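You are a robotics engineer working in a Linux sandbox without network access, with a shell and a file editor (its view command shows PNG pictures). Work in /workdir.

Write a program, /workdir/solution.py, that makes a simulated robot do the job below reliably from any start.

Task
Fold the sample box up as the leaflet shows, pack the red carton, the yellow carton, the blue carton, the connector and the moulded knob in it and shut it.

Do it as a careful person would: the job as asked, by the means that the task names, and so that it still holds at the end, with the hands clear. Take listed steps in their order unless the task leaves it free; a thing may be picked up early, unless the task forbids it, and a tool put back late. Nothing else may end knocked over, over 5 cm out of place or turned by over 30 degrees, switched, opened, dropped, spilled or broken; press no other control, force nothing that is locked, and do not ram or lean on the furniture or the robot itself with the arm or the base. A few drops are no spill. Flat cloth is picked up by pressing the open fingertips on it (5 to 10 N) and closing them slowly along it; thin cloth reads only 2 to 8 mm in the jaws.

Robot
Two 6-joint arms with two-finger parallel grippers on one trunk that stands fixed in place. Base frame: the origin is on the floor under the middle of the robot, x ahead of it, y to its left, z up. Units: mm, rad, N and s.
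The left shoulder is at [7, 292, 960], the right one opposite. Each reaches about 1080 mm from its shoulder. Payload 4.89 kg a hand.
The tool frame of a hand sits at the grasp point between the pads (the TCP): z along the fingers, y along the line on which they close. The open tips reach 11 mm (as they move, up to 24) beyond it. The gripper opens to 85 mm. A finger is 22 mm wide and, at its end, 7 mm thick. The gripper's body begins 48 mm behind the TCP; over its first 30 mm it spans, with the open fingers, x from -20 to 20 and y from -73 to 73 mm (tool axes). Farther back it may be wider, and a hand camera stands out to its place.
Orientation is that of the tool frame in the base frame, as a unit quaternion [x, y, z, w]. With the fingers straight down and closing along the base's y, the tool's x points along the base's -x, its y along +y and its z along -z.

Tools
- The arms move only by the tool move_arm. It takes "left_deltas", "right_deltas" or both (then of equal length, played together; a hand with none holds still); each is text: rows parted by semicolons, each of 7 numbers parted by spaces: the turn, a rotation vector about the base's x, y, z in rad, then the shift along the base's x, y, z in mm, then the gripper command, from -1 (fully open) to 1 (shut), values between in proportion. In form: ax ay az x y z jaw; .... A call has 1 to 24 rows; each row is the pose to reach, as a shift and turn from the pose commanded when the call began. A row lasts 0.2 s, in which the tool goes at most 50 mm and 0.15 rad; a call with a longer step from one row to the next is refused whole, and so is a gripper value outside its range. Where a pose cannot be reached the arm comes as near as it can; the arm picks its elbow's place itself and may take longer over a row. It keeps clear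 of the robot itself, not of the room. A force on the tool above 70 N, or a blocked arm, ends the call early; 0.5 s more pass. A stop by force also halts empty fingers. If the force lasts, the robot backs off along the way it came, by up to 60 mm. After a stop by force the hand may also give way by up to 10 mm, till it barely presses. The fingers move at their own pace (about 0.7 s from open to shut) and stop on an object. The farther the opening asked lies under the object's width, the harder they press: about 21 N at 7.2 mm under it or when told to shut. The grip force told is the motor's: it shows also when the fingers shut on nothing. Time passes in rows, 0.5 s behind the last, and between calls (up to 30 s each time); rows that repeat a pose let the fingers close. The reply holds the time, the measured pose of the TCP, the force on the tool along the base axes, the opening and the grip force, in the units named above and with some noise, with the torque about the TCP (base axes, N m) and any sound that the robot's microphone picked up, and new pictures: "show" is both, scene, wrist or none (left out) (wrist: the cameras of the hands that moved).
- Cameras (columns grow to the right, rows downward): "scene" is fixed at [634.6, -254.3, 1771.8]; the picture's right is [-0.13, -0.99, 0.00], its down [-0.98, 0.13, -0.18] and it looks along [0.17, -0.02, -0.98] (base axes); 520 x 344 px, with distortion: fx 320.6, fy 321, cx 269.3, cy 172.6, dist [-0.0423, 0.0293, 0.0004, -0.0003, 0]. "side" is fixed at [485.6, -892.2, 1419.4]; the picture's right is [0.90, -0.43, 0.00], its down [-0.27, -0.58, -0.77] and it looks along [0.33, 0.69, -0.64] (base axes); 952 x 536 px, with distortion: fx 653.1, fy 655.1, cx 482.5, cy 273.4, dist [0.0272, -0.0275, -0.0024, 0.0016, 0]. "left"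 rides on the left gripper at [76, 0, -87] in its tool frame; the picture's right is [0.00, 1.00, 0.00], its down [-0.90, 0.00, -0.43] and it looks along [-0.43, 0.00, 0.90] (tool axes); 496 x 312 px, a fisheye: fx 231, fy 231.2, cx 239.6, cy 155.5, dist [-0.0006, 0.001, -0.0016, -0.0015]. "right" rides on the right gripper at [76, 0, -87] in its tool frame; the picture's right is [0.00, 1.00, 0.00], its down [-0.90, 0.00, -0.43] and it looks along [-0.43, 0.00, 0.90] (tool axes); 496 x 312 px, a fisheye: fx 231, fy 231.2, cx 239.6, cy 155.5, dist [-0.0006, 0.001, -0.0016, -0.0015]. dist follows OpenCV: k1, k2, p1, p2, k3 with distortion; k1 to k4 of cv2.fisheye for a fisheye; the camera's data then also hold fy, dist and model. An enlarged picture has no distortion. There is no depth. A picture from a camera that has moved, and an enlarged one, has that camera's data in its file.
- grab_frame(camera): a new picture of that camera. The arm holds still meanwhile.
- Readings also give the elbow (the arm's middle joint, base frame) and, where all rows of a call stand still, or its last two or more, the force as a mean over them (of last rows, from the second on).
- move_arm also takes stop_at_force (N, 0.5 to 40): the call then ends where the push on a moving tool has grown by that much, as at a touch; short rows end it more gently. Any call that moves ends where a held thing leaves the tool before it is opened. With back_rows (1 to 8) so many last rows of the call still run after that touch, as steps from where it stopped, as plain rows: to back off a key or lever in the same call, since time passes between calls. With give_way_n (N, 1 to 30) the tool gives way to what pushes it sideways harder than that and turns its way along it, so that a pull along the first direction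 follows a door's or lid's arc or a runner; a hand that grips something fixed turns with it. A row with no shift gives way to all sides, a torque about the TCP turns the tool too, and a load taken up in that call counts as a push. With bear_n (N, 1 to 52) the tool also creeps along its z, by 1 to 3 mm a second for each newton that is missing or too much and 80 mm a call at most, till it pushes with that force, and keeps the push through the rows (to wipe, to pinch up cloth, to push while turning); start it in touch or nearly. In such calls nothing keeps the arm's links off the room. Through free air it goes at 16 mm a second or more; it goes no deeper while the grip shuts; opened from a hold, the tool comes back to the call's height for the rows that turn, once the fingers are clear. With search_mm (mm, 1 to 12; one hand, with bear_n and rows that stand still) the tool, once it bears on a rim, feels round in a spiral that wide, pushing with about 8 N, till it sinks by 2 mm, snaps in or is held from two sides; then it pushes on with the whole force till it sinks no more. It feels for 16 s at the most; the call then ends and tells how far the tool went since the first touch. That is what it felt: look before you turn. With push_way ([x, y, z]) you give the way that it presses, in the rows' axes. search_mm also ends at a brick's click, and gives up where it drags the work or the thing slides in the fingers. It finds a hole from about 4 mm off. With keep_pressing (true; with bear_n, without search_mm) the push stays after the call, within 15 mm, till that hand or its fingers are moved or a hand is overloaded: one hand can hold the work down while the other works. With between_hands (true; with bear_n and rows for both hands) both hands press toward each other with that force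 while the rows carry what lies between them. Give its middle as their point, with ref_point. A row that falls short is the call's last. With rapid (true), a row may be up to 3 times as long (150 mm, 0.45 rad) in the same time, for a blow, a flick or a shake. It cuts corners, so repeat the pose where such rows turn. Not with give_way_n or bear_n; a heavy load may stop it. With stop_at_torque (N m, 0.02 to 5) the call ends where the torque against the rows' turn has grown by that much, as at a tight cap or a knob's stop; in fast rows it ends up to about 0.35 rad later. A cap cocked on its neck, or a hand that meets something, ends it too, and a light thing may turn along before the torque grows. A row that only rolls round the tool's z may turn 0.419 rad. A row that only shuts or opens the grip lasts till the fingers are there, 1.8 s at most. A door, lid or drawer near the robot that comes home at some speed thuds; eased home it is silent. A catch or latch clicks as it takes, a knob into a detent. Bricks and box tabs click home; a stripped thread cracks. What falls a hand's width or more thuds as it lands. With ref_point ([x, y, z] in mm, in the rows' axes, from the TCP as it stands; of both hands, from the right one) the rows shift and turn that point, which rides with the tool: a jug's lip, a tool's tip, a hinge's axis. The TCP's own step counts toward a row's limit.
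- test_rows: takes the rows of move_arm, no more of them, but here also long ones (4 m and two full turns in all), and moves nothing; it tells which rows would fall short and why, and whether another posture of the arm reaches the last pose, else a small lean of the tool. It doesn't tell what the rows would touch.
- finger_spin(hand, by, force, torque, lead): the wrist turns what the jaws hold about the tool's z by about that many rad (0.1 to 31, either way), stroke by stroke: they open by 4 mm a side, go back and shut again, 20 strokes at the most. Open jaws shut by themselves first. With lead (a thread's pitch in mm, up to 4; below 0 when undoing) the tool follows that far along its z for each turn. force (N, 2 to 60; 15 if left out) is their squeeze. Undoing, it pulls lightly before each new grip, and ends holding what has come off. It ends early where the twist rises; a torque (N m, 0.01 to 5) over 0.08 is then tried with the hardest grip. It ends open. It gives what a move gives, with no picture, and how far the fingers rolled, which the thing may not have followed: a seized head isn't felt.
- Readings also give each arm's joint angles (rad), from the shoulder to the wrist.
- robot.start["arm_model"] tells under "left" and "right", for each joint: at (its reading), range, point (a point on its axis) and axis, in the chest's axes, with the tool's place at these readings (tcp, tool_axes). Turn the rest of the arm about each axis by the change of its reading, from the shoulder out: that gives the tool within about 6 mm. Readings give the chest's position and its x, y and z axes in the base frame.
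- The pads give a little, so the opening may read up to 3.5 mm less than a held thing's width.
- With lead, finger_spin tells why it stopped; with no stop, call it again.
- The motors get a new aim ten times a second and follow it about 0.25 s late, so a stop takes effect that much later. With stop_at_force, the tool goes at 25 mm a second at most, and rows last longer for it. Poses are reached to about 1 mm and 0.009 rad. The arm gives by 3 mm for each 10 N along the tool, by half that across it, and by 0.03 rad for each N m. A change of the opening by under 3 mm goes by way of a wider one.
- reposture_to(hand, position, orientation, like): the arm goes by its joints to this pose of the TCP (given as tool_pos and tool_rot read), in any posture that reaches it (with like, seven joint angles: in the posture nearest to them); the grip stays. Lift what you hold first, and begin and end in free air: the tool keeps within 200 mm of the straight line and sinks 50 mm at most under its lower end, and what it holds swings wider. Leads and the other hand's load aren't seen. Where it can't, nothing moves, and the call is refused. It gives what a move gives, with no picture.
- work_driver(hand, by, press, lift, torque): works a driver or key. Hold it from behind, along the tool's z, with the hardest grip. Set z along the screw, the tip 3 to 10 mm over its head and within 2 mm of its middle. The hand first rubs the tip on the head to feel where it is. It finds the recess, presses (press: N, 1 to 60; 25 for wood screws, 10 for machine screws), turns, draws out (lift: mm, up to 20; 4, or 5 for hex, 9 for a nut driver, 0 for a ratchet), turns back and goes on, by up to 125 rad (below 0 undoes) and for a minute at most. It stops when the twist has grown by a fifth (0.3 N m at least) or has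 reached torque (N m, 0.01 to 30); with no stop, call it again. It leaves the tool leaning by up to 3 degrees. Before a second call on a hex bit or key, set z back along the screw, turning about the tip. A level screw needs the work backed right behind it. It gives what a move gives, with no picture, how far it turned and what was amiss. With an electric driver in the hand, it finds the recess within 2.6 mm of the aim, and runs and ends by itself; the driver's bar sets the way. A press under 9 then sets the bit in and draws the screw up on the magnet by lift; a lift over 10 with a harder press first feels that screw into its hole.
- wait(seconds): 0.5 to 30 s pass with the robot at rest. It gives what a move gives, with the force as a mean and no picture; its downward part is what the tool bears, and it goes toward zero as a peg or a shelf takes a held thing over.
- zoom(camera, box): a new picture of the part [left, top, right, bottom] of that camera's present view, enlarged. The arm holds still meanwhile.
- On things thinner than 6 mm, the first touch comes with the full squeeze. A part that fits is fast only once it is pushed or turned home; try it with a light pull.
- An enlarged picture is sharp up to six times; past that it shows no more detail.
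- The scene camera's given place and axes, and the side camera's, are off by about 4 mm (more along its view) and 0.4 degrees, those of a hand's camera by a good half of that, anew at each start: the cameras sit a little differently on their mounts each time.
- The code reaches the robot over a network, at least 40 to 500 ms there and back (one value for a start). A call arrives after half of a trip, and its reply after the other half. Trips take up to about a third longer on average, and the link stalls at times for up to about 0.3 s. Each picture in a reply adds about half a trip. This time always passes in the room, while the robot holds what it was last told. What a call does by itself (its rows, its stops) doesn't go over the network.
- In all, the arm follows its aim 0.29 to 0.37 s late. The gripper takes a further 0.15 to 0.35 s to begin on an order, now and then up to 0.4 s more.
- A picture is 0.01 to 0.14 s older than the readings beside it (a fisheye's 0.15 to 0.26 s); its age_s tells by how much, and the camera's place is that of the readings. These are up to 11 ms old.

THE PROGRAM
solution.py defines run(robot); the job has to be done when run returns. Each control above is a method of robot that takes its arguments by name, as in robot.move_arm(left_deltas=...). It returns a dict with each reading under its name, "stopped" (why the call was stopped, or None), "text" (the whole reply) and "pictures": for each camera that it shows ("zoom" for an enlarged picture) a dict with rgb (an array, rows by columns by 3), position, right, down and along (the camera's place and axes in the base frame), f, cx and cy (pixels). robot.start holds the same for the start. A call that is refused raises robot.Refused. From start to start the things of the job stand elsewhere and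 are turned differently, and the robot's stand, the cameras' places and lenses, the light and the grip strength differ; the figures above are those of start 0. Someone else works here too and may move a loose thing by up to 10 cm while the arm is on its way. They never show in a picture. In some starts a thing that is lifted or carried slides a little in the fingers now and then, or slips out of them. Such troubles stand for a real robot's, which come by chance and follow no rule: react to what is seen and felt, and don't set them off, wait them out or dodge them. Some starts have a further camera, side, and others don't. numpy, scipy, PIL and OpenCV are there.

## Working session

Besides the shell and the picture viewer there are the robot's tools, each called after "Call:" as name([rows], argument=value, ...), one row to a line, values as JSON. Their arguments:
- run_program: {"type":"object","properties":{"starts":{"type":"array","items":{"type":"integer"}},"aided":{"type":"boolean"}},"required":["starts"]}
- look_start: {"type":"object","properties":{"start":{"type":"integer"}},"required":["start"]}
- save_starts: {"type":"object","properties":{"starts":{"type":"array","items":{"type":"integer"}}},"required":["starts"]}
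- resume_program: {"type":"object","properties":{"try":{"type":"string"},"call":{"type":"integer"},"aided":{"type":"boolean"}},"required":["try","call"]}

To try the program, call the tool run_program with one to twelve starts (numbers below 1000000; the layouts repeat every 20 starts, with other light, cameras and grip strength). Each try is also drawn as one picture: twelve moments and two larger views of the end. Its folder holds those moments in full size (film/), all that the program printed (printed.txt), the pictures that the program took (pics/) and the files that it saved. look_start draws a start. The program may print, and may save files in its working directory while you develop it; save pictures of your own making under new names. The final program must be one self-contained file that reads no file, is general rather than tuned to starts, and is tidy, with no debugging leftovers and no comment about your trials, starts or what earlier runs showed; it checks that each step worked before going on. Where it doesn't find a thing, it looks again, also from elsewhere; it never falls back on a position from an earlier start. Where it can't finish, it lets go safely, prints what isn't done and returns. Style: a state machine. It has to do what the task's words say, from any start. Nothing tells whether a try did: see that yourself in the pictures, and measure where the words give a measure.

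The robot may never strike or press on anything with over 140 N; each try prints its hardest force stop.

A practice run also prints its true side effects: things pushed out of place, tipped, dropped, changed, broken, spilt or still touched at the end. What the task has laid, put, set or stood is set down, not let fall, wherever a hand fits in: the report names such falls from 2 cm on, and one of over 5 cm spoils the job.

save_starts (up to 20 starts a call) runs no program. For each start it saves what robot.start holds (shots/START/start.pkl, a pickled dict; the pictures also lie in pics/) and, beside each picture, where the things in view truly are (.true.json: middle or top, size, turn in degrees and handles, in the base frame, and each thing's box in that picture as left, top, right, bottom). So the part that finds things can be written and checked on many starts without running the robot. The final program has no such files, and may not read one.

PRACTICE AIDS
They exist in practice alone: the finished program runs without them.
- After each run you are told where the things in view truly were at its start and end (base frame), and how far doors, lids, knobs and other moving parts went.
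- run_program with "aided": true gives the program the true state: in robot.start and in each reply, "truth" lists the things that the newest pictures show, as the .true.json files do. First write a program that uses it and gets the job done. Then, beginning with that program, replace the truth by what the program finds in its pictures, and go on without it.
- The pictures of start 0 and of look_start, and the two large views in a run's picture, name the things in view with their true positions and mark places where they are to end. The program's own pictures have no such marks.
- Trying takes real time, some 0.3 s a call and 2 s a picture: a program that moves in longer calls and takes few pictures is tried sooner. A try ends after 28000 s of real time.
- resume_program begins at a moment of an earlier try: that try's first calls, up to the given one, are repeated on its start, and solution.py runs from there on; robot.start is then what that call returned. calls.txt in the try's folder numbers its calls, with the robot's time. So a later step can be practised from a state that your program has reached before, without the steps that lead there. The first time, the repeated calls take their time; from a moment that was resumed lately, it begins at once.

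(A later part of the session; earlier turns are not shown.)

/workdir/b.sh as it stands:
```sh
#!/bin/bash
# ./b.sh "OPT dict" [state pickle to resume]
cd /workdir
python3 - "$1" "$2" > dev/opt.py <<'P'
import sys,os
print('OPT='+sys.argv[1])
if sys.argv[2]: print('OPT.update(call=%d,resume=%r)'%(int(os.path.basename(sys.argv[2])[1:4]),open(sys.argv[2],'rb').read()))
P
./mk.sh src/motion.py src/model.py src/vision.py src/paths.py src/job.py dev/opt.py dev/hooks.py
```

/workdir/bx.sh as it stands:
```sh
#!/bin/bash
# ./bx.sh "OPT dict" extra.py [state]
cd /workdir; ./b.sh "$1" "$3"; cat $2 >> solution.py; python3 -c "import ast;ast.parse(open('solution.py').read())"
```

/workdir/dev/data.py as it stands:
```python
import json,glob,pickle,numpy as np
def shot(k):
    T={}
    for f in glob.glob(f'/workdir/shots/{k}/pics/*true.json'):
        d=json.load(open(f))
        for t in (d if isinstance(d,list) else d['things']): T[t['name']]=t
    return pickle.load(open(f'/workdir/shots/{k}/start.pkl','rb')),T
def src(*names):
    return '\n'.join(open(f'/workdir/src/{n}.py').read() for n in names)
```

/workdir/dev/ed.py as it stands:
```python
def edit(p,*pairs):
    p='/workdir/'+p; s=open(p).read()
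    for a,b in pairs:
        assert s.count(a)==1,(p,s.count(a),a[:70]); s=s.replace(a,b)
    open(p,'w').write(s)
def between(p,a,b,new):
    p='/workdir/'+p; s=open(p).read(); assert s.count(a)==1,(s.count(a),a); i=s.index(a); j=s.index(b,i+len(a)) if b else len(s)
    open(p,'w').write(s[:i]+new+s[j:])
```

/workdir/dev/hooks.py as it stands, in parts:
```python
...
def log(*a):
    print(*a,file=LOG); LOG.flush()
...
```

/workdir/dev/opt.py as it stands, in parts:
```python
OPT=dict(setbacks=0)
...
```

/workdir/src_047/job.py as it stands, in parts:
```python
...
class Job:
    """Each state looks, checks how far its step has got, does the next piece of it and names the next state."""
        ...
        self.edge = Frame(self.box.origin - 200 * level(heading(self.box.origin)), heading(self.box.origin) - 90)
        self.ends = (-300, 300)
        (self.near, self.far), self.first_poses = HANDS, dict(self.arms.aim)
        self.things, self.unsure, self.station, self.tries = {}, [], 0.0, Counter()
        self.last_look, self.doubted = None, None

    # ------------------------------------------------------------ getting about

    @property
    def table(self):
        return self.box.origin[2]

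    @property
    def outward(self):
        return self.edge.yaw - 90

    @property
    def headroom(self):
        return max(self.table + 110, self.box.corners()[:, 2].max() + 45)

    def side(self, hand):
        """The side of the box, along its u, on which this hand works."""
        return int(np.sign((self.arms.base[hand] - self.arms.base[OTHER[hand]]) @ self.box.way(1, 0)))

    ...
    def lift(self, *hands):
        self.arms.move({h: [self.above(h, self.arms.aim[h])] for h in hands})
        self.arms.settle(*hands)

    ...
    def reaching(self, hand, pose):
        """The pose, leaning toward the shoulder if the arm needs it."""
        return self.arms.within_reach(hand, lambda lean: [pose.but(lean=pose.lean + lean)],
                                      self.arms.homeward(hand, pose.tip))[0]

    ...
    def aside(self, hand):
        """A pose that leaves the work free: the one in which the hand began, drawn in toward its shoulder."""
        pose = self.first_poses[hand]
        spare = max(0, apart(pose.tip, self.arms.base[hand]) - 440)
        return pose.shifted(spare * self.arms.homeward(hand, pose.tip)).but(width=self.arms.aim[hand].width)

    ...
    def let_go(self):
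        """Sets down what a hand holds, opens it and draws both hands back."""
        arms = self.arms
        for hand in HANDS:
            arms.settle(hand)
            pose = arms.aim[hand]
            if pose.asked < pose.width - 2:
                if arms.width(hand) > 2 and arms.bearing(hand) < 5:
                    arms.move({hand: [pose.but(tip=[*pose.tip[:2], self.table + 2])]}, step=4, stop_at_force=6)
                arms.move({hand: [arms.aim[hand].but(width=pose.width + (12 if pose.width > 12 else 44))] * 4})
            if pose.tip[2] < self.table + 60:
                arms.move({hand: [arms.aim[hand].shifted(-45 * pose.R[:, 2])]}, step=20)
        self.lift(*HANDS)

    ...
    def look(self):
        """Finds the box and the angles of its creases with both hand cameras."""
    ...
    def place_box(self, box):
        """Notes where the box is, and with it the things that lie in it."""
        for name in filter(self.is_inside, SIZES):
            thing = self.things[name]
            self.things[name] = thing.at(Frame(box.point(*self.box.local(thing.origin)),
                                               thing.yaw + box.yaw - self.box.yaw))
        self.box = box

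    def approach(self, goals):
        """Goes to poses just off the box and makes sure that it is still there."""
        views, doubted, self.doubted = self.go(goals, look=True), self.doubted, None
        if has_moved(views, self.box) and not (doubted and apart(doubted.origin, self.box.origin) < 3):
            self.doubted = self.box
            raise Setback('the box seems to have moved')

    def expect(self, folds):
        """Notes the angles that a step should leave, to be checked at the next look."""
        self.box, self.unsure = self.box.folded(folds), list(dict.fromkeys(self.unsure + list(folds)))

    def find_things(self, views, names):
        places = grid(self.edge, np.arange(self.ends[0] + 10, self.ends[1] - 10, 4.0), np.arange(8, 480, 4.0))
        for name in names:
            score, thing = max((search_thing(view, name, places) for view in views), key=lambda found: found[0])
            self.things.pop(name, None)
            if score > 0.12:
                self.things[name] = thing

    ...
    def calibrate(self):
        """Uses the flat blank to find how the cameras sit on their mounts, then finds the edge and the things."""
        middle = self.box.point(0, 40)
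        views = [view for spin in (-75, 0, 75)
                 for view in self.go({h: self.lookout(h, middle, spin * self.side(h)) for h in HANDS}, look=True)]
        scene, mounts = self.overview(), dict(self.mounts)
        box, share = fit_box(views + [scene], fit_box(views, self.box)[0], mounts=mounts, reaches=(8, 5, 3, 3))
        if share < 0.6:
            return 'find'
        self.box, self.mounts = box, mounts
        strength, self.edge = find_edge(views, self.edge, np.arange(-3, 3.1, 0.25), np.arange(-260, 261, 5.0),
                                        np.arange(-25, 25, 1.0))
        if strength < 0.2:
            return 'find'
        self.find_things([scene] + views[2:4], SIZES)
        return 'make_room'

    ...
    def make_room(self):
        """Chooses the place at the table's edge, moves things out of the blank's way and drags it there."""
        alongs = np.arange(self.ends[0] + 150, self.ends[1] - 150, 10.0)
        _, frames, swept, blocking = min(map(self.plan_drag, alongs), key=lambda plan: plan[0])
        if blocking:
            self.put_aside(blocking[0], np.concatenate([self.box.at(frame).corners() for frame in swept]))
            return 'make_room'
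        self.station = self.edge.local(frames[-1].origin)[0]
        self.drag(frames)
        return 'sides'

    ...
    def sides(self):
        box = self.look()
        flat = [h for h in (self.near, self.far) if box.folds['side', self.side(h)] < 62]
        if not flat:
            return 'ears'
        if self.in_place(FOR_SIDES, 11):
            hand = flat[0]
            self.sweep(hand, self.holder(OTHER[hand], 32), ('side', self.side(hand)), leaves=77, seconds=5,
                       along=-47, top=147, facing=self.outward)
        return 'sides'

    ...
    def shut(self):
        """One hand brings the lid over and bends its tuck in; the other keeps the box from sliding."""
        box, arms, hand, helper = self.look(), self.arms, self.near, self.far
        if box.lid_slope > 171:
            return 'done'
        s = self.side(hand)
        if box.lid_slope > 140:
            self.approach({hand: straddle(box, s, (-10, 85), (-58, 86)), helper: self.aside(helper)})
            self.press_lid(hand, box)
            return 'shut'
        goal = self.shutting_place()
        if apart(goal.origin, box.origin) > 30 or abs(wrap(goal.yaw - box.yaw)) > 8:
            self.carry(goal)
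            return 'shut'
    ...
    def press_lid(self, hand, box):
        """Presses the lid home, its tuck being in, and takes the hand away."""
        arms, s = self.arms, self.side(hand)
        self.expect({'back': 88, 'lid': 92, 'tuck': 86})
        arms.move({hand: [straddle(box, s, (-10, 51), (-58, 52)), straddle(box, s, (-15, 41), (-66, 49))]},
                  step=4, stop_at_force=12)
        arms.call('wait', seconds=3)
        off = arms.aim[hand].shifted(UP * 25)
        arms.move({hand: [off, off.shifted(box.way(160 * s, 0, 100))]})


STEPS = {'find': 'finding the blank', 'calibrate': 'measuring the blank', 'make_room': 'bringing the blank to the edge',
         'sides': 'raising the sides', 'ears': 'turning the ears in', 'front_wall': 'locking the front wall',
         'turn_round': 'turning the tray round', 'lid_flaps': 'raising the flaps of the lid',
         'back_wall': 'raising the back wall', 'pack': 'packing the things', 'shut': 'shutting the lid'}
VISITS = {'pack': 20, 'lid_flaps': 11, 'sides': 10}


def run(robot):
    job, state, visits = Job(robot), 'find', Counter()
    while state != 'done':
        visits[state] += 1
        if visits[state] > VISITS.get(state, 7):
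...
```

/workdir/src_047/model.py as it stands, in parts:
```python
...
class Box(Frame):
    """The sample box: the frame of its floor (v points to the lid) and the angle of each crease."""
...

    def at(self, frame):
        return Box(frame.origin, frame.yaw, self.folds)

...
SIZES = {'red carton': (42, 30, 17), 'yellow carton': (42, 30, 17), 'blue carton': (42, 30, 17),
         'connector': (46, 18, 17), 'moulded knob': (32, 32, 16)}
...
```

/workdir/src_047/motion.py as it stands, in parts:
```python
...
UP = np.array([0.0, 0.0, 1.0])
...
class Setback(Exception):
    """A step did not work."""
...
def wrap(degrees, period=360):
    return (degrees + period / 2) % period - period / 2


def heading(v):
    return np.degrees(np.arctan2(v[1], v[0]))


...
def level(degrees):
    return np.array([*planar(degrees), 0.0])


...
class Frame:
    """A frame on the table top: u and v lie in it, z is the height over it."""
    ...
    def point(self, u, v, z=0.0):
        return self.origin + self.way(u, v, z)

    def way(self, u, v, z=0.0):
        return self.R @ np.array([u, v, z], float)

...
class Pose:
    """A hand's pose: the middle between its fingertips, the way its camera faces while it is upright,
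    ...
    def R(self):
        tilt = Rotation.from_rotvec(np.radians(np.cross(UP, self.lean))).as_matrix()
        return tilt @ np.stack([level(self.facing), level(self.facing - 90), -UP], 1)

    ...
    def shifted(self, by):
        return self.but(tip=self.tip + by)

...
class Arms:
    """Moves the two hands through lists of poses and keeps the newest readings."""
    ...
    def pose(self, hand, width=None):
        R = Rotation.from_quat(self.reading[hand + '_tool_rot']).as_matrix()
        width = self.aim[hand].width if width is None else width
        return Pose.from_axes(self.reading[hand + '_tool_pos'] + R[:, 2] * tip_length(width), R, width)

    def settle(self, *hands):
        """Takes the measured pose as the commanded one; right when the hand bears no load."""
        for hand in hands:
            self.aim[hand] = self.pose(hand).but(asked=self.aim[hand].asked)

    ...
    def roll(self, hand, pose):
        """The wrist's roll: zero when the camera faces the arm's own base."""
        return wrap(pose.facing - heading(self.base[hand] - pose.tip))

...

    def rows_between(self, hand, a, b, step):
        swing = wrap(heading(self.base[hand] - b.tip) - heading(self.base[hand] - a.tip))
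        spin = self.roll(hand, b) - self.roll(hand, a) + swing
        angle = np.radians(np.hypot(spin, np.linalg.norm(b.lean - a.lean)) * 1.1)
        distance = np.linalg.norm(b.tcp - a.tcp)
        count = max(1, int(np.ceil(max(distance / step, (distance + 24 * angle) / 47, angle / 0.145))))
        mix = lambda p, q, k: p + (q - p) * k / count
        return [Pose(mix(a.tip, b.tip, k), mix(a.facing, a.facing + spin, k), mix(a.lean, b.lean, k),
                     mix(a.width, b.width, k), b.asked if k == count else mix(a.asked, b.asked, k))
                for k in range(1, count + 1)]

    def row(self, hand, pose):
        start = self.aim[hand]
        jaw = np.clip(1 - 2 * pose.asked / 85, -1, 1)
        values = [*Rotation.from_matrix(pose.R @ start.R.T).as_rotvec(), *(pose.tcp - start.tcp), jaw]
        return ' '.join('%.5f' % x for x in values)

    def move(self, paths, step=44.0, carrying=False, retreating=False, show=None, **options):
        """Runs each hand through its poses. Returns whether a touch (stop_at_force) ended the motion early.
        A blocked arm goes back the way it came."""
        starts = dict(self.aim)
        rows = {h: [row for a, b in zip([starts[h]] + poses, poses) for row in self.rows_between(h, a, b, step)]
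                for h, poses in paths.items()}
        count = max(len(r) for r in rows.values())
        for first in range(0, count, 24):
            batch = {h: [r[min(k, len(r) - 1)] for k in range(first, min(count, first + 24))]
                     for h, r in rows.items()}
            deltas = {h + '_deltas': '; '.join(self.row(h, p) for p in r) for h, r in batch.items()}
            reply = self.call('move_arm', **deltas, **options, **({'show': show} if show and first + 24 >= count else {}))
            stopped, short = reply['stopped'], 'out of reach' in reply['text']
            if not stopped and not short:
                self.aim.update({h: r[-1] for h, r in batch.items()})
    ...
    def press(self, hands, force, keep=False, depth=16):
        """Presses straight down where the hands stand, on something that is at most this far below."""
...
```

```bash
cd /workdir && cat > /tmp/e5.py <<'E'
exec(open('/workdir/dev/ed.py').read())
between('src/motion.py','    def rows_between','    def row(self','''    def spin(self, hand, a, b):
        """The turn from one pose's facing to the other's that keeps the wrist's roll in range."""
        swing = wrap(heading(self.base[hand] - b.tip) - heading(self.base[hand] - a.tip))
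        return self.roll(hand, b) - self.roll(hand, a) + swing

    def rows_needed(self, hand, a, b, step):
        angle = np.radians(np.hypot(self.spin(hand, a, b), np.linalg.norm(b.lean - a.lean)) * 1.1)
        distance = np.linalg.norm(b.tcp - a.tcp)
        return max(1, int(np.ceil(max(distance / step, (distance + 24 * angle) / 47, angle / 0.145))))

    def rows_between(self, hand, a, b, count):
        mix = lambda p, q, k: p + (q - p) * k / count
        return [Pose(mix(a.tip, b.tip, k), mix(a.facing, a.facing + self.spin(hand, a, b), k), mix(a.lean, b.lean, k),
                     mix(a.width, b.width, k), b.asked if k == count else mix(a.asked, b.asked, k))
                for k in range(1, count + 1)]

    def rows_through(self, paths, step):
        """The poses of all rows. Hands with equally many poses reach each of them together."""
        legs = {h: list(zip([self.aim[h]] + poses, poses)) for h, poses in paths.items()}
        counts = {h: [self.rows_needed(h, a, b, step) for a, b in legs[h]] for h in paths}
        if len({len(poses) for poses in paths.values()}) == 1:
            counts = dict.fromkeys(paths, np.max(list(counts.values()), 0))
        return {h: [row for (a, b), count in zip(legs[h], counts[h]) for row in self.rows_between(h, a, b, count)]
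                for h in paths}

''')
edit('src/motion.py',('''        starts = dict(self.aim)
        rows = {h: [row for a, b in zip([starts[h]] + poses, poses) for row in self.rows_between(h, a, b, step)]
                for h, poses in paths.items()}
''','''        starts, rows = dict(self.aim), self.rows_through(paths, step)
'''))
edit('src/job.py',
('''                arms.move({hand: [arms.aim[hand].shifted(-45 * pose.R[:, 2])]}, step=20)''',
'''                distance = 45 + 0.6 * np.linalg.norm(pose.lean)
                arms.move({hand: [arms.aim[hand].shifted(-distance * pose.R[:, 2])]}, step=20)'''),
('''        self.find_things([scene] + views[2:4], SIZES)
        return 'make_room\'''','''        self.find_things([scene] + views[2:4], SIZES)
        self.last_look = self.arms.calls
        return 'make_room\''''),
('''        alongs = np.arange(self.ends[0] + 150''','''        self.look()
        alongs = np.arange(self.ends[0] + 150'''),
('''        if box.lid_slope > 171:
            return 'done'
''','''        if box.shut:
            return 'press_front'
'''),
('''        arms.move({hand: [off, off.shifted(box.way(160 * s, 0, 100))]})
''','''        arms.move({hand: [off, off.shifted(box.way(160 * s, 0, 100))]})

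    def press_front(self):
        """Presses the top of the front wall down once more, as each grip on that wall eases it up a little."""
        box, hand = self.look(), self.near
        thumb = self.reaching(hand, Pose(box.point(0, -59, 52), heading(box.way(0, 1))))
        self.approach({hand: thumb.shifted(UP * 40), self.far: self.aside(self.far)})
        self.arms.move({hand: [thumb] * 2})
        for _ in range(2):
            self.arms.press([hand], 44, keep=True)
        self.lift(hand)
        self.expect({'back': 88, 'lid': 92})
        return 'done' if self.look().shut else 'shut'
'''),
("""'pack': 'packing the things', 'shut': 'shutting the lid'}""","""'pack': 'packing the things', 'shut': 'shutting the lid',
         'press_front': 'pressing the front wall down'}"""))
edit('src/model.py',('''    def at(self, frame):
        return Box(''','''    @property
    def shut(self):
        return self.lid_slope > 171

    def at(self, frame):
        return Box('''))
E
python3 /tmp/e5.py; ls runs/047_start213 | grep shut; f=$(ls runs/047_start213/s*_shut.pkl | tail -1); ./b.sh "dict(setbacks=1)" $f; echo $f; grep -n "front_wall" -A26 runs/047_start213/log.txt | sed -n 8,45p | cut -c1-200
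```

```text
s218_shut.pkl
s224_shut.pkl
s243_shut.pkl
runs/047_start213/s243_shut.pkl
107:## ---- call 66 t194 front_wall
108-67 move t 198.1 l p[695.4 -83.9 901.4] F[ 0.5  0.7 -0.2] w0.0 q6 -41 r p[ 695.7 -301.5  900.7] F[-0.4 -0.2 -0.3] w0.3 q6 -71  | 
109-## 67 look v30 q0.67 at [ 683.5 -192.7  739.7] -90.2 | seen Ls76 Rs82 LF79 RF70 LB80 RB80 cpu0.3
110-68 move t 202.5 l p[ 696.6 -101.7  799.9] F[-0.1 -0.2  0.9] w31.6 q6 29 r p[ 508.  -222.8  745.7] F[-0.6  0.1  0.4] w0.3 q6 -81  | 
111-## 68 guard v31 gain -1083 ok true shift 
112-69 move t 204.9 l p[ 696.4 -107.1  744.6] F[ 0.4 -0.2  0.4] w3.1 q6 30  | 
113-70 move t 206.9 l p[ 696.7 -107.3  744.1] F[-6.4  3.4 29.9] w3.1 q6 29  | 
114-71 move t 210.6 r p[ 613.  -222.8  817.8] F[-1.5  0.  -0.4] w0.3 q6 -83  | 
115-72 move t 214.2 r p[ 656.8 -221.4  787.2] F[-4.8 -0.9  8.9] w0.3 q6 -84  | 
116-73 move t 215.7 r p[ 635.3 -220.7  784.7] F[ 0.6 -0.5  2.8] w44.5 q6 -84  | 
117-74 move t 218.6 r p[ 636.7 -221.1  769.1] F[-1.4  0.8  1.4] w34.6 q6 -83 stopped in row 6 (right hand): the held thing left the tool; the commanded pose is now the measured one | 
118-75 move t 219.7 r p[ 636.2 -222.3  770.3] F[-0.6 -1.4  0.9] w33.8 q6 -84 stopped in row 1 (right hand): the held thing left the tool; the commanded pose is now the measured one | 
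119-76 move t 220.8 r p[ 634.  -222.2  768.2] F[ 1.3 -1.   3.9] w33.0 q6 -83  | 
120-77 move t 222.2 r p[ 631.6 -221.6  764.2] F[ 4.5 -1.8 15.7] w25.7 q6 -84  | 
121-78 move t 223.7 r p[ 627.5 -221.5  760.9] F[ 9.3  2.2 12.9] w17.5 q6 -83  | 
122-79 move t 226.0 r p[ 623.9 -221.7  757. ] F[2.7 1.5 6.7] w9.1 q6 -83  | 
123-80 move t 228.4 l p[ 696.4 -106.9  741.5] F[0.2 0.8 5.8] w25.4 q6 30  | 
124-81 move t 230.1 l p[ 695.2 -106.2  828.9] F[0.3 0.  0. ] w24.7 q6 30  | 
125-82 move t 232.7 l p[ 626.5 -144.   797.4] F[-0.4 -0.1  0.3] w0.1 q6 30  | 
126-83 move t 235.2 r p[ 623.5 -221.7  757. ] F[ 0.8 -0.2  0.3] w10.0 q6 -83  | 
127-84 move t 237.9 l p[ 628.3 -144.2  784.8] F[-3.1  1.7 37.8] w0.1 q6 29  heard: click, click | 
128-85 move t 240.0 l p[ 628.5 -144.3  784.3] F[-4.6  5.4 46.9] w0.1 q6 29  | 
129-86 move t 242.3 r p[ 622.6 -221.8  753.6] F[ 0.1 -0.1 -0.2] w40.0 q6 -83  | 
130-87 move t 243.8 r p[ 622.4 -222.2  847.6] F[ 0.1 -0.6  0.4] w40.0 q6 -83  | 
131-88 move t 245.0 l p[ 627.  -143.4  810.8] F[0.2 0.4 0.6] w0.1 q6 30  | 
132:## ---- call 88 t245 front_wall
133-89 move t 249.8 l p[738.3 -85.9 902. ] F[ 0.1 -0.1 -0.6] w0.1 q6 -43 r p[ 739.5 -300.1  898.7] F[-0.1 -0.2 -0.2] w0.0 q6 -71  | 
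134-## 89 look v32 q0.63 at [ 684.2 -196.1  739.7] -90.4 | seen Ls89 Rs89 LF89 RF89 LB80 RB80 fw89 wt89 iw89 cpu0.2
135-## ---- call 89 t250 turn_round
136-90 move t 254.0 l p[ 409.4  148.  1071.2] F[-1.4  0.1  0.1] w0.1 q6 20 r p[ 622.  -196.3  804.2] F[ 0.6 -0.1  0.5] w26.0 q6 -81  | 
137-## 90 guard v33 gain -2139 ok true shift 
138-91 move t 257.2 r p[ 624.6 -195.7  752.7] F[ 0.5 -0.2 -0.1] w9.7 q6 -81  | 
139-92 move t 262.8 r p[722.5 -94.8 780.2] F[ 0.1  0.8 -0.4] w9.1 q6 17  | 
140-93 move t 268.3 r p[ 819.5 -193.9  780.1] F[-0.6  0.6 -0.2] w9.1 q6 97  | 
141-94 move t 271.3 r p[ 818.8 -192.8  752.7] F[ 0.6 -0.7 -0.2] w26.1 q6 97  | 
142-95 move t 272.9 r p[ 818.8 -190.9  849.2] F[ 0.4 -0.2 -0.7] w25.9 q6 97  | 
143-## ---- call 95 t273 turn_round
144-96 move t 278.6 l p[619.5 -83.6 897.3] F[-0.4  0.5 -0.4] w0.1 q6 -38 r p[ 621.  -302.1  898.8] F[ 0.5  0.1 -0.4] w0.0 q6 -71  | 
```

Call:
resume_program(try="047_start213", call=243, aided=true)

```text
start 213: the program ran to its end; ended at 717 s after 7 calls; force stops 1, the hardest at 70 N; side effects: none; picture: runs/049_start213/film.png
truly, at the start (base frame, mm): sample box middle [741.0, -267.0, 741.0], turned -83.0 degrees; red carton middle [785.0, -448.0, 748.0], turned -39.0 degrees; sample box inside top [743.0, -267.0, 743.0], turned -83.0 degrees; yellow carton middle [858.0, -424.0, 748.0], turned 36.0 degrees; blue carton middle [965.0, -403.0, 748.0], turned -79.0 degrees; connector middle [730.0, -20.0, 748.0], turned 37.0 degrees; moulded knob middle [801.0, 35.0, 748.0], turned 103.0 degrees; sample box right front ear middle [669.0, -384.0, 741.0], turned to -0.0 degrees (shut 90.0, open 0.0); sample box inner wall middle [610.0, -284.0, 741.0], turned to -0.0 degrees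 (shut 90.0, open 0.0); sample box wall top middle [634.0, -281.0, 741.0], turned to -0.0 degrees (shut 90.0, open 0.0); sample box left front ear middle [642.0, -172.0, 741.0], turned to -0.0 degrees (shut 90.0, open 0.0); sample box front wall middle [657.0, -278.0, 741.0], turned to -0.0 degrees (shut 90.0, open 0.0); sample box left side middle [728.0, -161.0, 741.0], turned to 0.0 degrees (shut 90.0, open 0.0); sample box right side middle [755.0, -374.0, 741.0], turned to 0.0 degrees (shut 90.0, open 0.0)
truly, at the end (base frame, mm): sample box middle [760.0, -168.0, 742.0], turned 89.0 degrees; red carton middle [742.0, -121.0, 751.0], turned 90.0 degrees; sample box inside top [758.0, -168.0, 743.0], turned 89.0 degrees; yellow carton middle [741.0, -169.0, 751.0], turned 89.0 degrees; blue carton middle [741.0, -221.0, 751.0], turned 89.0 degrees; connector middle [785.0, -141.0, 751.0], turned 89.0 degrees; moulded knob middle [783.0, -211.0, 751.0], turned 72.0 degrees; sample box right lid wing middle [756.0, -85.0, 766.0], turned to 88.9 degrees (shut 90.0, open 0.0); sample box left lid wing middle [754.0, -250.0, 766.0], turned to 90.2 degrees (shut 90.0, open 0.0); sample box right side middle [761.0, -81.0, 762.0], turned to 89.8 degrees (shut 90.0, open 0.0); sample box left side middle [759.0, -254.0, 762.0], turned to 89.8 degrees (shut 90.0, open 0.0); sample box right back ear middle [700.0, -104.0, 762.0], turned to 89.3 degrees (shut 90.0, open 0.0); sample box left back ear middle [698.0, -230.0, 762.0], turned to 89.3 degrees (shut 90.0, open 0.0); sample box lid middle [753.0, -168.0, 781.0], turned to 94.5 degrees (shut 90.0, open 0.0); sample box back wall middle [695.0, -167.0, 762.0], turned to 87.0 degrees (shut 90.0, open 0.0); sample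 box right front ear middle [821.0, -107.0, 762.0], turned to 89.5 degrees (shut 90.0, open 0.0)
truly, parts that move: sample box right front ear turns from 90 (shut) to 0 (open) degrees: -0 at the start, -7.9 to 137.2 on the way, 89.5 at the end; sample box inner wall turns from 90 (shut) to 0 (open) degrees: -0 at the start, -0 to 121.1 on the way, 85.4 at the end; sample box wall top turns from 90 (shut) to 0 (open) degrees: -0 at the start, -0 to 95.3 on the way, 95.2 at the end; sample box left front ear turns from 90 (shut) to 0 (open) degrees: -0 at the start, -6.6 to 141.6 on the way, 89.5 at the end; sample box front wall turns from 90 (shut) to 0 (open) degrees: -0 at the start, -0.1 to 91.7 on the way, 89.3 at the end; sample box left side turns from 90 (shut) to 0 (open) degrees: 0 at the start, -0.4 to 137.5 on the way, 89.8 at the end; sample box right side turns from 90 (shut) to 0 (open) degrees: 0 at the start, 0 to 138.1 on the way, 89.8 at the end; sample box back wall turns from 90 (shut) to 0 (open) degrees: -0 at the start, -0.3 to 90.6 on the way, 87 at the end
The box is folded, packed and shut.
```

```bash
cd /workdir && cut -c1-260 runs/049_start213/log.txt
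```

```text
## ---- call 243 t695 shut
244 move t 699.3 l p[716.1 -61.  901. ] F[0.3 0.  0.3] w0.0 q6 -44 r p[ 715.4 -277.3  898.9] F[1.3 0.6 0.2] w0.0 q6 -69  stops so far: 1, the hardest at 70 N | Ls90 Rs90 LF90 LB89 RB89 wt74 bw87 lid95 Lw90 Rw89
## 244 look v1 q0.59 err [-1.2 -1.4] -0.1 z739.7 | seen Ls89 Rs89 LF89 RF89 LB80 RB82 fw89 wt89 iw89 bw85 lid93 tk55 Lw94 Rw89 | true Ls90 Rs90 LF90 LB89 RB89 wt74 bw87 lid95 Lw90 Rw89 cpu2.7
## ---- call 244 t699 press_front
245 move t 705.9 l p[ 407.1  146.2 1070. ] F[-0.5 -0.2  0. ] w0.0 q6 20 r p[ 818.4 -170.5  830.5] F[ 0.8  0.4 -0.4] w0.0 q6 9  stops so far: 1, the hardest at 70 N | Ls90 Rs90 LF90 RF90 LB89 RB89 fw90 wt74 iw105 bw87 lid95 tk84 Lw90 Rw89
## 245 guard v2 gain -810 ok true shift [1.2 1.4]
246 move t 707.4 r p[ 818.9 -168.7  791.7] F[-0.3 -1.3 -0.5] w0.0 q6 9  stops so far: 1, the hardest at 70 N | Ls90 Rs90 LF90 RF90 LB89 RB89 fw90 wt74 iw105 bw87 lid95 tk84 Lw90 Rw89
247 move t 709.5 r p[ 822.6 -167.5  782.8] F[-3.2 -0.1 44.5] w0.0 q6 9  stops so far: 1, the hardest at 70 N | Ls90 Rs90 LF90 RF90 LB89 RB89 fw89 wt95 iw86 bw92 lid94 tk83 Lw90 Rw89
248 move t 711.5 r p[ 824.1 -167.   782.7] F[-1.3  0.6 45. ] w0.0 q6 9  stops so far: 1, the hardest at 70 N | Ls90 Rs90 LF90 RF90 LB89 RB89 fw89 wt95 iw85 bw94 lid94 tk83 Lw90 Rw89
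249 move t 712.8 r p[ 818.6 -168.5  815.5] F[-0.5  0.  -0.4] w0.0 q6 9  stops so far: 1, the hardest at 70 N | Ls90 Rs90 LF90 RF90 LB89 RB89 fw89 wt95 iw85 bw87 lid94 tk83 Lw90 Rw89
250 move t 716.4 l p[721.8 -61.4 899.1] F[ 1.  -0.4 -0.3] w0.0 q6 -43 r p[ 721.6 -277.8  900.7] F[ 0.2 -0.1 -0.2] w0.0 q6 -69  stops so far: 1, the hardest at 70 N | Ls90 Rs90 LF90 RF90 LB89 RB89 fw89 wt95 iw85 bw87 lid94 tk83 Lw90 Rw89
## 250 look v3 q0.58 err [-0.1 -1.2] 0.7 z739.7 | seen Ls89 Rs89 LF89 RF89 LB80 RB82 fw89 wt89 iw89 bw85 lid92 tk47 Lw94 Rw89 | true Ls90 Rs90 LF90 RF90 LB89 RB89 fw89 wt95 iw85 bw87 lid94 tk83 Lw90 Rw89 cpu2.5
## end call 250 t716
```

```bash
cd /workdir && cat > /tmp/e6.py <<'E'
exec(open('/workdir/dev/ed.py').read())
edit('src/job.py',
('''        self.arms.move({hand: [thumb] * 2})
        for _ in range(2):
            self.arms.press([hand], 44, keep=True)
        self.lift(hand)
        self.expect({'back': 88''','''        self.arms.move({hand: [thumb] * 2})
        self.arms.settle(hand)
        # The arm gives outward under load; aiming inward keeps the box from tipping.
        self.arms.move({hand: [thumb.shifted(box.way(0, 7, -24))]}, step=2, stop_at_force=30)
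        self.lift(hand)
        self.expect({'back': 88'''),
("Pose(box.point(0, -59, 52), heading","Pose(box.point(0, -61, 52), heading"))
E
python3 /tmp/e6.py; ./b.sh "dict(setbacks=1)" runs/047_start213/s243_shut.pkl
```

```text
(no output)
```

Call:
resume_program(try="047_start213", call=243, aided=true)

```text
start 213: the program ran to its end; ended at 716 s after 6 calls; force stops 0; side effects: none; picture: runs/050_start213/film.png
truly, at the start (base frame, mm): sample box middle [741.0, -267.0, 741.0], turned -83.0 degrees; red carton middle [785.0, -448.0, 748.0], turned -39.0 degrees; sample box inside top [743.0, -267.0, 743.0], turned -83.0 degrees; yellow carton middle [858.0, -424.0, 748.0], turned 36.0 degrees; blue carton middle [965.0, -403.0, 748.0], turned -79.0 degrees; connector middle [730.0, -20.0, 748.0], turned 37.0 degrees; moulded knob middle [801.0, 35.0, 748.0], turned 103.0 degrees; sample box right front ear middle [669.0, -384.0, 741.0], turned to -0.0 degrees (shut 90.0, open 0.0); sample box inner wall middle [610.0, -284.0, 741.0], turned to -0.0 degrees (shut 90.0, open 0.0); sample box wall top middle [634.0, -281.0, 741.0], turned to -0.0 degrees (shut 90.0, open 0.0); sample box left front ear middle [642.0, -172.0, 741.0], turned to -0.0 degrees (shut 90.0, open 0.0); sample box front wall middle [657.0, -278.0, 741.0], turned to -0.0 degrees (shut 90.0, open 0.0); sample box left side middle [728.0, -161.0, 741.0], turned to 0.0 degrees (shut 90.0, open 0.0); sample box right side middle [755.0, -374.0, 741.0], turned to 0.0 degrees (shut 90.0, open 0.0)
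truly, at the end (base frame, mm): sample box middle [756.0, -170.0, 741.0], turned 89.0 degrees; sample box inside top [754.0, -170.0, 743.0], turned 89.0 degrees; sample box left lid wing middle [750.0, -252.0, 765.0], turned to 90.3 degrees (shut 90.0, open 0.0); sample box right lid wing middle [752.0, -87.0, 765.0], turned to 88.9 degrees (shut 90.0, open 0.0); sample box left side middle [755.0, -256.0, 762.0], turned to 89.7 degrees (shut 90.0, open 0.0); sample box right side middle [757.0, -83.0, 762.0], turned to 89.7 degrees (shut 90.0, open 0.0); sample box right back ear middle [696.0, -106.0, 762.0], turned to 89.3 degrees (shut 90.0, open 0.0); sample box lid middle [749.0, -170.0, 780.0], turned to 94.9 degrees (shut 90.0, open 0.0); sample box back wall middle [691.0, -169.0, 762.0], turned to 87.0 degrees (shut 90.0, open 0.0); sample box wall top middle [817.0, -170.0, 783.0], turned to 86.6 degrees (shut 90.0, open 0.0); sample box lid flap middle [809.0, -170.0, 762.0], turned to 82.8 degrees (shut 90.0, open 0.0); sample box inner wall middle [814.0, -170.0, 763.0], turned to 94.0 degrees (shut 90.0, open 0.0); sample box front wall middle [820.0, -170.0, 762.0], turned to 89.4 degrees (shut 90.0, open 0.0); spacer sleeve middle [863.0, 264.0, 756.0], turned -90.0 degrees; box leaflet middle [1121.0, -132.0, 887.0], turned -89.0 degrees; short brush strip middle [920.0, 290.0, 779.0], turned -90.0 degrees
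truly, parts that move: sample box right front ear turns from 90 (shut) to 0 (open) degrees: -0 at the start, -0 to -0 on the way, -0 at the end; sample box inner wall turns from 90 (shut) to 0 (open) degrees: -0 at the start, -0 to 104.9 on the way, 94 at the end; sample box wall top turns from 90 (shut) to 0 (open) degrees: -0 at the start, -0 to 86.6 on the way, 86.6 at the end; sample box left front ear turns from 90 (shut) to 0 (open) degrees: -0 at the start, -0 to -0 on the way, -0 at the end; sample box front wall turns from 90 (shut) to 0 (open) degrees: -0 at the start, -0 to 90.6 on the way, 89.4 at the end; sample box left side turns from 90 (shut) to 0 (open) degrees: 0 at the start, 0 to 89.7 on the way, 89.7 at the end; sample box right side turns from 90 (shut) to 0 (open) degrees: 0 at the start, 0 to 89.7 on the way, 89.7 at the end; sample box right back ear turns from 90 (shut) to 0 (open) degrees: 89.3 at the start, 89.3 to 89.3 on the way, 89.3 at the end
The box is folded, packed and shut.
```

```bash
cd /workdir && cut -c1-360 runs/050_start213/log.txt | sed 's/stops so far: 1, the hardest at 70 N//' | tail -8
```

```text
245 move t 705.9 l p[ 406.6  146.7 1070.2] F[-0.5 -0.2  0. ] w0.0 q6 20 r p[ 819.7 -170.2  830.7] F[ 0.8  0.4 -0.4] w0.0 q6 9   | Ls90 Rs90 RB89 fw90 wt74 iw105 bw87 lid95 tk84 Lw90 Rw89
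## 245 guard v2 gain -863 ok true shift [1.1 1.3]
246 move t 707.5 r p[ 821.3 -168.8  791.5] F[-0.4 -1.3 -0.5] w0.0 q6 8   | Ls90 Rs90 RB89 fw90 wt74 iw105 bw87 lid95 tk84 Lw90 Rw89
247 move t 710.9 r p[ 818.8 -169.5  783.7] F[ 1.2  1.3 24. ] w0.0 q6 9   | Ls90 Rs90 RB89 fw91 wt86 iw94 bw87 lid95 tk83 Lw90 Rw89
248 move t 712.2 r p[ 815.2 -170.   852.6] F[-0.2 -0.2  0.4] w0.0 q6 9   | Ls90 Rs90 RB89 fw89 wt87 iw94 bw87 lid95 tk83 Lw90 Rw89
249 move t 715.8 l p[720.6 -62.  899.2] F[-0.2 -0.1 -0.2] w0.0 q6 -43 r p[ 722.3 -279.3  899.3] F[ 0.5  0.  -0.9] w0.0 q6 -69   | Ls90 Rs90 RB89 fw89 wt87 iw94 bw87 lid95 tk83 Lw90 Rw89
## 249 look v3 q0.60 err [-1.  -1.3] 0.8 z739.7 | seen Ls89 Rs89 LF89 RF89 LB83 RB83 fw89 wt89 iw89 bw85 lid94 tk55 Lw94 Rw89 | true Ls90 Rs90 RB89 fw89 wt87 iw94 bw87 lid95 tk83 Lw90 Rw89 cpu2.5
## end call 249 t716
```

```bash
cd /workdir && cat > /tmp/e7.py <<'E'
exec(open('/workdir/dev/ed.py').read())
edit('src/job.py',
('''        self.arms.move({hand: [thumb.shifted(box.way(0, 7, -24))]}, step=2, stop_at_force=30)
''','''        self.arms.move({hand: [thumb.shifted(box.way(0, 7, -28))]}, step=2, stop_at_force=30)
        self.arms.move({hand: [thumb]})
'''))
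E
python3 /tmp/e7.py; python3 - <<'E'
import re,glob,numpy as np
rows=[]
for r in sorted(glob.glob('runs/04[247]_start*')):
    L=open(r+'/log.txt').read().split('## ---- call')
    for b in L:
        if ' pack' not in b.split('\n')[0]: continue
        mv=[l for l in b.split('\n') if re.match(r'\d+ move',l)]
        names=re.findall(r'fit v\d+ q\S+ (\w+)',b)
        if 'left the tool' in b: print(r[5:],names[-1],'SLIP',[re.search(r'p\[(.*?)\].*?w(\S+)',l).groups()+(re.findall(r'row \d+',l),) for l in mv[-2:]]); continue
        if len(mv)<9 or 'SETBACK' in b: continue
        P=[(np.array(re.search(r'p\[(.*?)\]',l)[1].split(),float),float(re.search(r' w(\S+)',l)[1])) for l in mv[-6:]]
        rows.append((r[5:],names[-1],P[3][0][2]-P[0][0][2],P[3][1]-P[0][1],'stopped' in mv[-3]))
dz=np.array([x[2] for x in rows]); print(len(dz),np.percentile(dz,[0,5,50,95,100]).round(1))
print([x[:2]+(round(x[2],1),round(x[3],1),x[4]) for x in rows if abs(x[2]-2.5)>2.6 or abs(x[3])>1.2])
E
```

```text
044_start206 connector SLIP [(' 728.  -152.7  814.4', '29.9', []), (' 408.4  149.5 1020.3', '0.0', [])]
044_start217 connector SLIP [('801.8 -82.2 841.3', '30.0', []), (' 405.8  151.  1016.7', '0.1', [])]
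167 [-52.4 -50.5 -48.7   2.9   3.1]
[('042_start103', 'red', np.float64(-49.4), 9.0, False), ('042_start103', 'yellow', np.float64(-47.0), 9.0, False), ('042_start103', 'blue', np.float64(-45.7), 8.2, False), ('042_start103', 'connector', np.float64(-47.6), 7.6, False), ('042_start103', 'moulded', np.float64(-50.6), 8.5, False), ('042_start105', 'red', np.float64(-49.7), 8.7, False), ('042_start105', 'yellow', np.float64(-47.3), 8.6, False), ('042_start105', 'blue', np.float64(-50.0), 8.7, False), ('042_start105', 'connector', np.float64(-49.1), 8.1, False), ('042_start105', 'moulded', np.float64(-48.5), 8.4, False), ('042_start11', 'red', np.float64(-48.7), 8.9, False), ('042_start11', 'yellow', np.float64(-36.7), 8.6, False), ('042_start11', 'blue', np.float64(-47.5), 8.8, False), ('042_start11', 'connector', np.float64(-48.9), 8.2, False), ('042_start11', 'moulded', np.float64(-47.1), 8.3, False), ('042_start12', 'red', np.float64(-48.7), 8.5, False), ('042_start12', 'yellow', np.float64(-48.6), 8.7, False), ('042_start12', 'blue', np.float64(-51.0), 9.1, False), ('042_start12', 'connector', np.float64(-49.1), 8.1, False), ('042_start12', 'moulded', np.float64(-48.3), 8.5, False), ('042_start13', 'red', np.float64(-49.9), 8.8, False), ('042_start13', 'yellow', np.float64(-49.7), 8.6, False), ('042_start13', 'blue', np.float64(-49.7), 8.8, False), ('042_start13', 'connector', np.float64(-50.4), 7.1, False), ('042_start13', 'moulded', np.float64(-49.0), 8.5, False), ('042_start16', 'red', np.float64(-48.0), 8.8, False), ('042_start16', 'yellow', np.float64(-49.3), 8.9, False), ('042_start16', 'blue', np.float64(-47.7), 8.7, False), ('042_start16', 'connector', np.float64(-49.5), 8.4, False), ('042_start16', 'moulded', np.float64(-46.8), 8.6, False), ('042_start17', 'red',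 np.float64(-48.7), 8.8, False), ('042_start17', 'yellow', np.float64(-49.9), 9.0, False), ('042_start17', 'blue', np.float64(-50.8), 7.7, False), ('042_start17', 'connector', np.float64(-47.6), 8.4, False), ('042_start17', 'moulded', np.float64(-49.2), 8.7, False), ('042_start18', 'red', np.float64(-49.0), 8.7, False), ('042_start18', 'yellow', np.float64(-48.4), 8.8, False), ('042_start18', 'blue', np.float64(-49.2), 8.8, False), ('042_start18', 'connector', np.float64(-49.6), 8.1, False), ('042_start18', 'moulded', np.float64(-49.7), 8.1, False), ('042_start19', 'red', np.float64(-46.3), 8.6, False), ('042_start19', 'yellow', np.float64(-49.1), 8.6, False), ('042_start19', 'blue', np.float64(-48.8), 8.8, False), ('042_start19', 'connector', np.float64(-47.5), 7.8, False), ('042_start19', 'moulded', np.float64(-43.0), 8.6, False), ('042_start8', 'red', np.float64(-50.3), 8.4, False), ('042_start8', 'yellow', np.float64(-48.7), 8.8, False), ('042_start8', 'blue', np.float64(-48.7), 8.6, False), ('042_start8', 'connector', np.float64(-49.6), 7.9, False), ('042_start8', 'moulded', np.float64(-49.5), 8.4, False), ('042_start9', 'red', np.float64(-49.7), 8.1, False), ('042_start9', 'yellow', np.float64(-49.8), 7.9, False), ('042_start9', 'blue', np.float64(-49.5), 8.2, False), ('042_start9', 'connector', np.float64(-47.6), 8.3, False), ('042_start9', 'moulded', np.float64(-49.6), 7.8, False), ('044_start200', 'red', np.float64(-50.3), 7.7, False), ('044_start200', 'yellow', np.float64(-50.5), 8.0, False), ('044_start200', 'blue', np.float64(-50.7), 8.0, False), ('044_start200', 'connector', np.float64(-48.8), 7.9, False), ('044_start200', 'moulded', np.float64(-50.1), 7.8, False), ('044_start201', 'red', np.float64(-50.0), 8.6, False), ('044_start201', 'yellow', np.float64(-49.6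), 8.8, False), ('044_start201', 'blue', np.float64(-48.2), 8.8, False), ('044_start201', 'connector', np.float64(-49.6), 7.8, False), ('044_start201', 'moulded', np.float64(-48.8), 8.7, False), ('044_start203', 'red', np.float64(-50.2), 8.4, False), ('044_start203', 'yellow', np.float64(-48.7), 8.6, False), ('044_start203', 'blue', np.float64(-49.1), 8.9, False), ('044_start203', 'connector', np.float64(-48.7), 7.6, False), ('044_start203', 'moulded', np.float64(-49.1), 8.2, False), ('044_start204', 'red', np.float64(-49.8), 8.7, False), ('044_start204', 'yellow', np.float64(-49.1), 9.3, False), ('044_start204', 'blue', np.float64(-50.1), 8.8, False), ('044_start204', 'connector', np.float64(-48.9), 7.9, False), ('044_start204', 'moulded', np.float64(-49.8), 8.4, False), ('044_start205', 'red', np.float64(-51.8), 8.3, False), ('044_start205', 'yellow', np.float64(-48.8), 9.2, False), ('044_start205', 'blue', np.float64(-48.9), 8.6, False), ('044_start205', 'connector', np.float64(-49.3), 7.5, False), ('044_start205', 'moulded', np.float64(-49.9), 8.6, False), ('044_start206', 'red', np.float64(-48.6), 8.7, False), ('044_start206', 'yellow', np.float64(-48.5), 8.6, False), ('044_start206', 'blue', np.float64(-48.3), 8.2, False), ('044_start206', 'moulded', np.float64(-48.6), 8.7, False), ('044_start207', 'red', np.float64(-50.1), 8.5, False), ('044_start207', 'yellow', np.float64(-50.7), 8.6, False), ('044_start207', 'blue', np.float64(-48.4), 9.0, False), ('044_start207', 'connector', np.float64(-50.3), 7.6, False), ('044_start207', 'moulded', np.float64(-46.9), 8.9, False), ('044_start209', 'red', np.float64(-49.5), 8.3, False), ('044_start209', 'yellow', np.float64(-49.3), 8.8, False), ('044_start209', 'blue', np.float64(-48.7), 8.7, False), ('044_start209', 'connector',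 np.float64(-48.1), 8.1, False), ('044_start209', 'moulded', np.float64(-48.2), 8.7, False), ('044_start210', 'red', np.float64(-49.9), 8.8, False), ('044_start210', 'yellow', np.float64(-49.0), 8.9, False), ('044_start210', 'blue', np.float64(-49.1), 7.4, False), ('044_start210', 'connector', np.float64(-49.5), 8.3, False), ('044_start210', 'moulded', np.float64(-52.4), 9.0, False), ('044_start217', 'red', np.float64(-49.8), 9.2, False), ('044_start217', 'yellow', np.float64(-51.8), 9.2, False), ('044_start217', 'blue', np.float64(-49.3), 9.0, False), ('044_start217', 'connector', np.float64(-48.7), 8.1, False), ('044_start217', 'moulded', np.float64(-49.4), 8.1, False), ('047_start208', 'red', np.float64(-49.5), 0.0, True), ('047_start208', 'yellow', np.float64(-47.7), 0.0, True), ('047_start208', 'blue', np.float64(-0.3), 0.0, True), ('047_start213', 'blue', np.float64(-48.9), 0.0, True), ('047_start215', 'blue', np.float64(-45.3), 0.0, True), ('047_start216', 'red', np.float64(-49.3), 0.0, True), ('047_start218', 'red', np.float64(-49.0), 0.0, True), ('047_start218', 'blue', np.float64(-49.4), 0.0, True), ('047_start218', 'connector', np.float64(-48.6), 0.0, True), ('047_start219', 'yellow', np.float64(-48.9), 0.0, True), ('047_start220', 'red', np.float64(-49.4), 0.0, True), ('047_start242', 'red', np.float64(-49.2), 0.0, True), ('047_start242', 'connector', np.float64(-49.4), 0.0, True), ('047_start262', 'red', np.float64(-49.7), 0.0, True), ('047_start262', 'connector', np.float64(-49.7), 0.0, True)]
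```

```bash
cd /workdir && python3 - <<'E'
import re,glob,numpy as np
rows=[]
for r in sorted(glob.glob('runs/04[247]_start*')):
    for b in open(r+'/log.txt').read().split('## ---- call'):
        if ' pack' not in b.split('\n')[0] or 'SETBACK' in b or 'fit v' not in b: continue
        tail=b[b.rindex('fit v'):]; name=tail.split()[3]
        mv=[l for l in tail.split('\n') if re.match(r'\d+ move',l)]
        if len(mv)<7: continue
        P=[(np.array(re.search(r'p\[(.*?)\]',l)[1].split(),float),float(re.search(r' w(\S+)',l)[1])) for l in mv]
        rows.append((r[5:],name,round(float(P[-2][0][2]-P[2][0][2]),1),round(P[-3][1]-P[2][1],1)))
dz=np.array([x[2] for x in rows]); print(len(dz),np.percentile(dz,[0,5,50,95,100]).round(1))
print([x for x in rows if abs(x[2]-2.5)>2.6 or abs(x[3])>1.2][:25])
E
for r in 206 217; do grep -B3 -A3 "SETBACK.*left the tool" runs/044_start$r/log.txt | cut -c1-170; grep -A12 "SETBACK.*left the tool" runs/044_start$r/log.txt | grep "search.*connector" | head -2; done
```

```text
63 [-0.7  0.5  2.7  3.7  6.8]
[('042_start9', 'connector', -0.2, 0.0), ('044_start209', 'connector', -0.5, 0.0), ('047_start208', 'blue', -0.7, 0.0), ('047_start215', 'blue', 6.8, 0.0)]
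177 move t 491.6 r p[ 728.4 -152.9  795.4] F[ 0.8 -0.2  0.2] w18.1 q6 -79  | 
178 move t 492.9 r p[ 727.9 -153.   769.8] F[-0.5 -1.   0.2] w0.0 q6 -79  | 
179 move t 493.7 r p[ 727.9 -152.9  769.9] F[0.5 0.4 0.2] w0.0 q6 -79 stopped in row 2 (right hand): the held thing left the tool; the commanded pose is now the measured 
## SETBACK Setback('stopped in row 2 (right hand): the held thing left the tool; the commanded pose is now the measured one') [1620, 1417, 1345, 245]
180 move t 495.6 r p[ 727.6 -153.   770. ] F[0.2 0.2 0.9] w29.9 q6 -79  | 
181 move t 497.0 r p[ 728.  -152.7  814.4] F[-0.3  0.3  0.6] w29.9 q6 -79  | 
182 move t 498.3 l p[ 408.4  149.5 1020.3] F[-0.1 -0.1 -0.5] w0.0 q6 20 r p[ 727.9 -153.2  925.5] F[-0.2 -0.3  0.2] w29.9 q6 -79  | 
175 move t 519.1 r p[927.7 -51.2 746.9] F[0.8 0.1 0.8] w38.6 q6 -89  | 
176 move t 521.0 r p[927.9 -50.8 747.3] F[-1.2  0.4 -0.7] w18.9 q6 -89  | 
177 move t 523.2 r p[803.  -71.5 798. ] F[-1.3 -0.3  0.6] w0.0 q6 -86 stopped in row 8 (right hand): the held thing left the tool; the commanded pose is now the measured 
## SETBACK Setback('stopped in row 8 (right hand): the held thing left the tool; the commanded pose is now the measured one') [1620, 1417, 1340, 245]
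178 move t 525.4 r p[803.9 -69.9 797.6] F[0.  0.4 0.4] w30.0 q6 -86  | 
179 move t 526.9 r p[801.8 -82.2 841.3] F[ 1.1  1.5 -0.5] w30.0 q6 -87  | 
180 move t 528.1 l p[ 405.8  151.  1016.7] F[-0.6 -0.1  0.1] w0.1 q6 20 r p[800.3 -82.3 924.2] F[0.9 0.  0.5] w30.0 q6 -87  | 
## 183 search v71 right q0.51 connector [844.9 -56.7 739.8] size (46, 18, 17) 
```

```bash
cd /workdir; cat > dev/x3.py <<'E'

DONE=set()
def group(): 
    if 'g' not in OPT: OPT['g']=int(JOB[0].first_poses['right'].tip[0]//3)%2; log('## group',OPT['g'])
    return OPT['g']
def once(key):
    if key in DONE: return False
    DONE.add(key); log('## INJECT',key); return True
_mv=Arms.move
def _move(s,paths,step=44.0,*a,**k):
    st=OPT.get('was'); h=next(iter(paths))
    if len(paths)==1 and len(paths[h])>9 and st in('sides','ears','front_wall','lid_flaps','back_wall') and not k and not a and group()==1 and once('cut '+st):
        _mv(s,{h:paths[h][:int(len(paths[h])*0.7)]},step); raise Setback('injected')
    return _mv(s,paths,step,*a,**k)
Arms.move=_move
_look=Job.look
def look(s):
    b=_look(s); st=OPT.get('was')
    if st in('sides','ears','front_wall','turn_round','back_wall','shut') and group()==0 and once('shift '+st):
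        a=np.random.default_rng(COUNT[0]).uniform(0,360); s.place_box(b.at(Frame(b.origin+75*level(a),b.yaw+(a%30-15)))); s.last_look=s.arms.calls
    return s.box
Job.look=look
_cradle=lid_cradle
def lid_cradle(box,s,lid,tuck,*a):
    if group()==0 and 'bad tuck' not in DONE: tuck=min(tuck,70)
    return _cradle(box,s,lid,tuck,*a)
_pl=Job.press_lid
def press_lid(s,hand,box):
    if group()==0: once('bad tuck')
    elif once('no press'):
        s.expect({'back': 88, 'lid': 92, 'tuck': 86}); off=s.arms.aim[hand].shifted(UP*25)
        return s.arms.move({hand:[off,off.shifted(box.way(160*s.side(hand),0,100))]})
    _pl(s,hand,box)
Job.press_lid=press_lid
E
./bx.sh "dict(setbacks=14)" dev/x3.py; python3 - <<'E'
import sys; sys.path.insert(0,'/workdir/dev')
from data import *
for k in range(20): print(k,int(shot(k)[0]['right_tool_pos'][0]//3)%2,end='; ')
E
```

```text
0 1; 1 1; 2 1; 3 0; 4 1; 5 0; 6 1; 7 1; 8 1; 9 0; 10 0; 11 0; 12 1; 13 1; 14 0; 15 1; 16 0; 17 0; 18 0; 19 1; 
```

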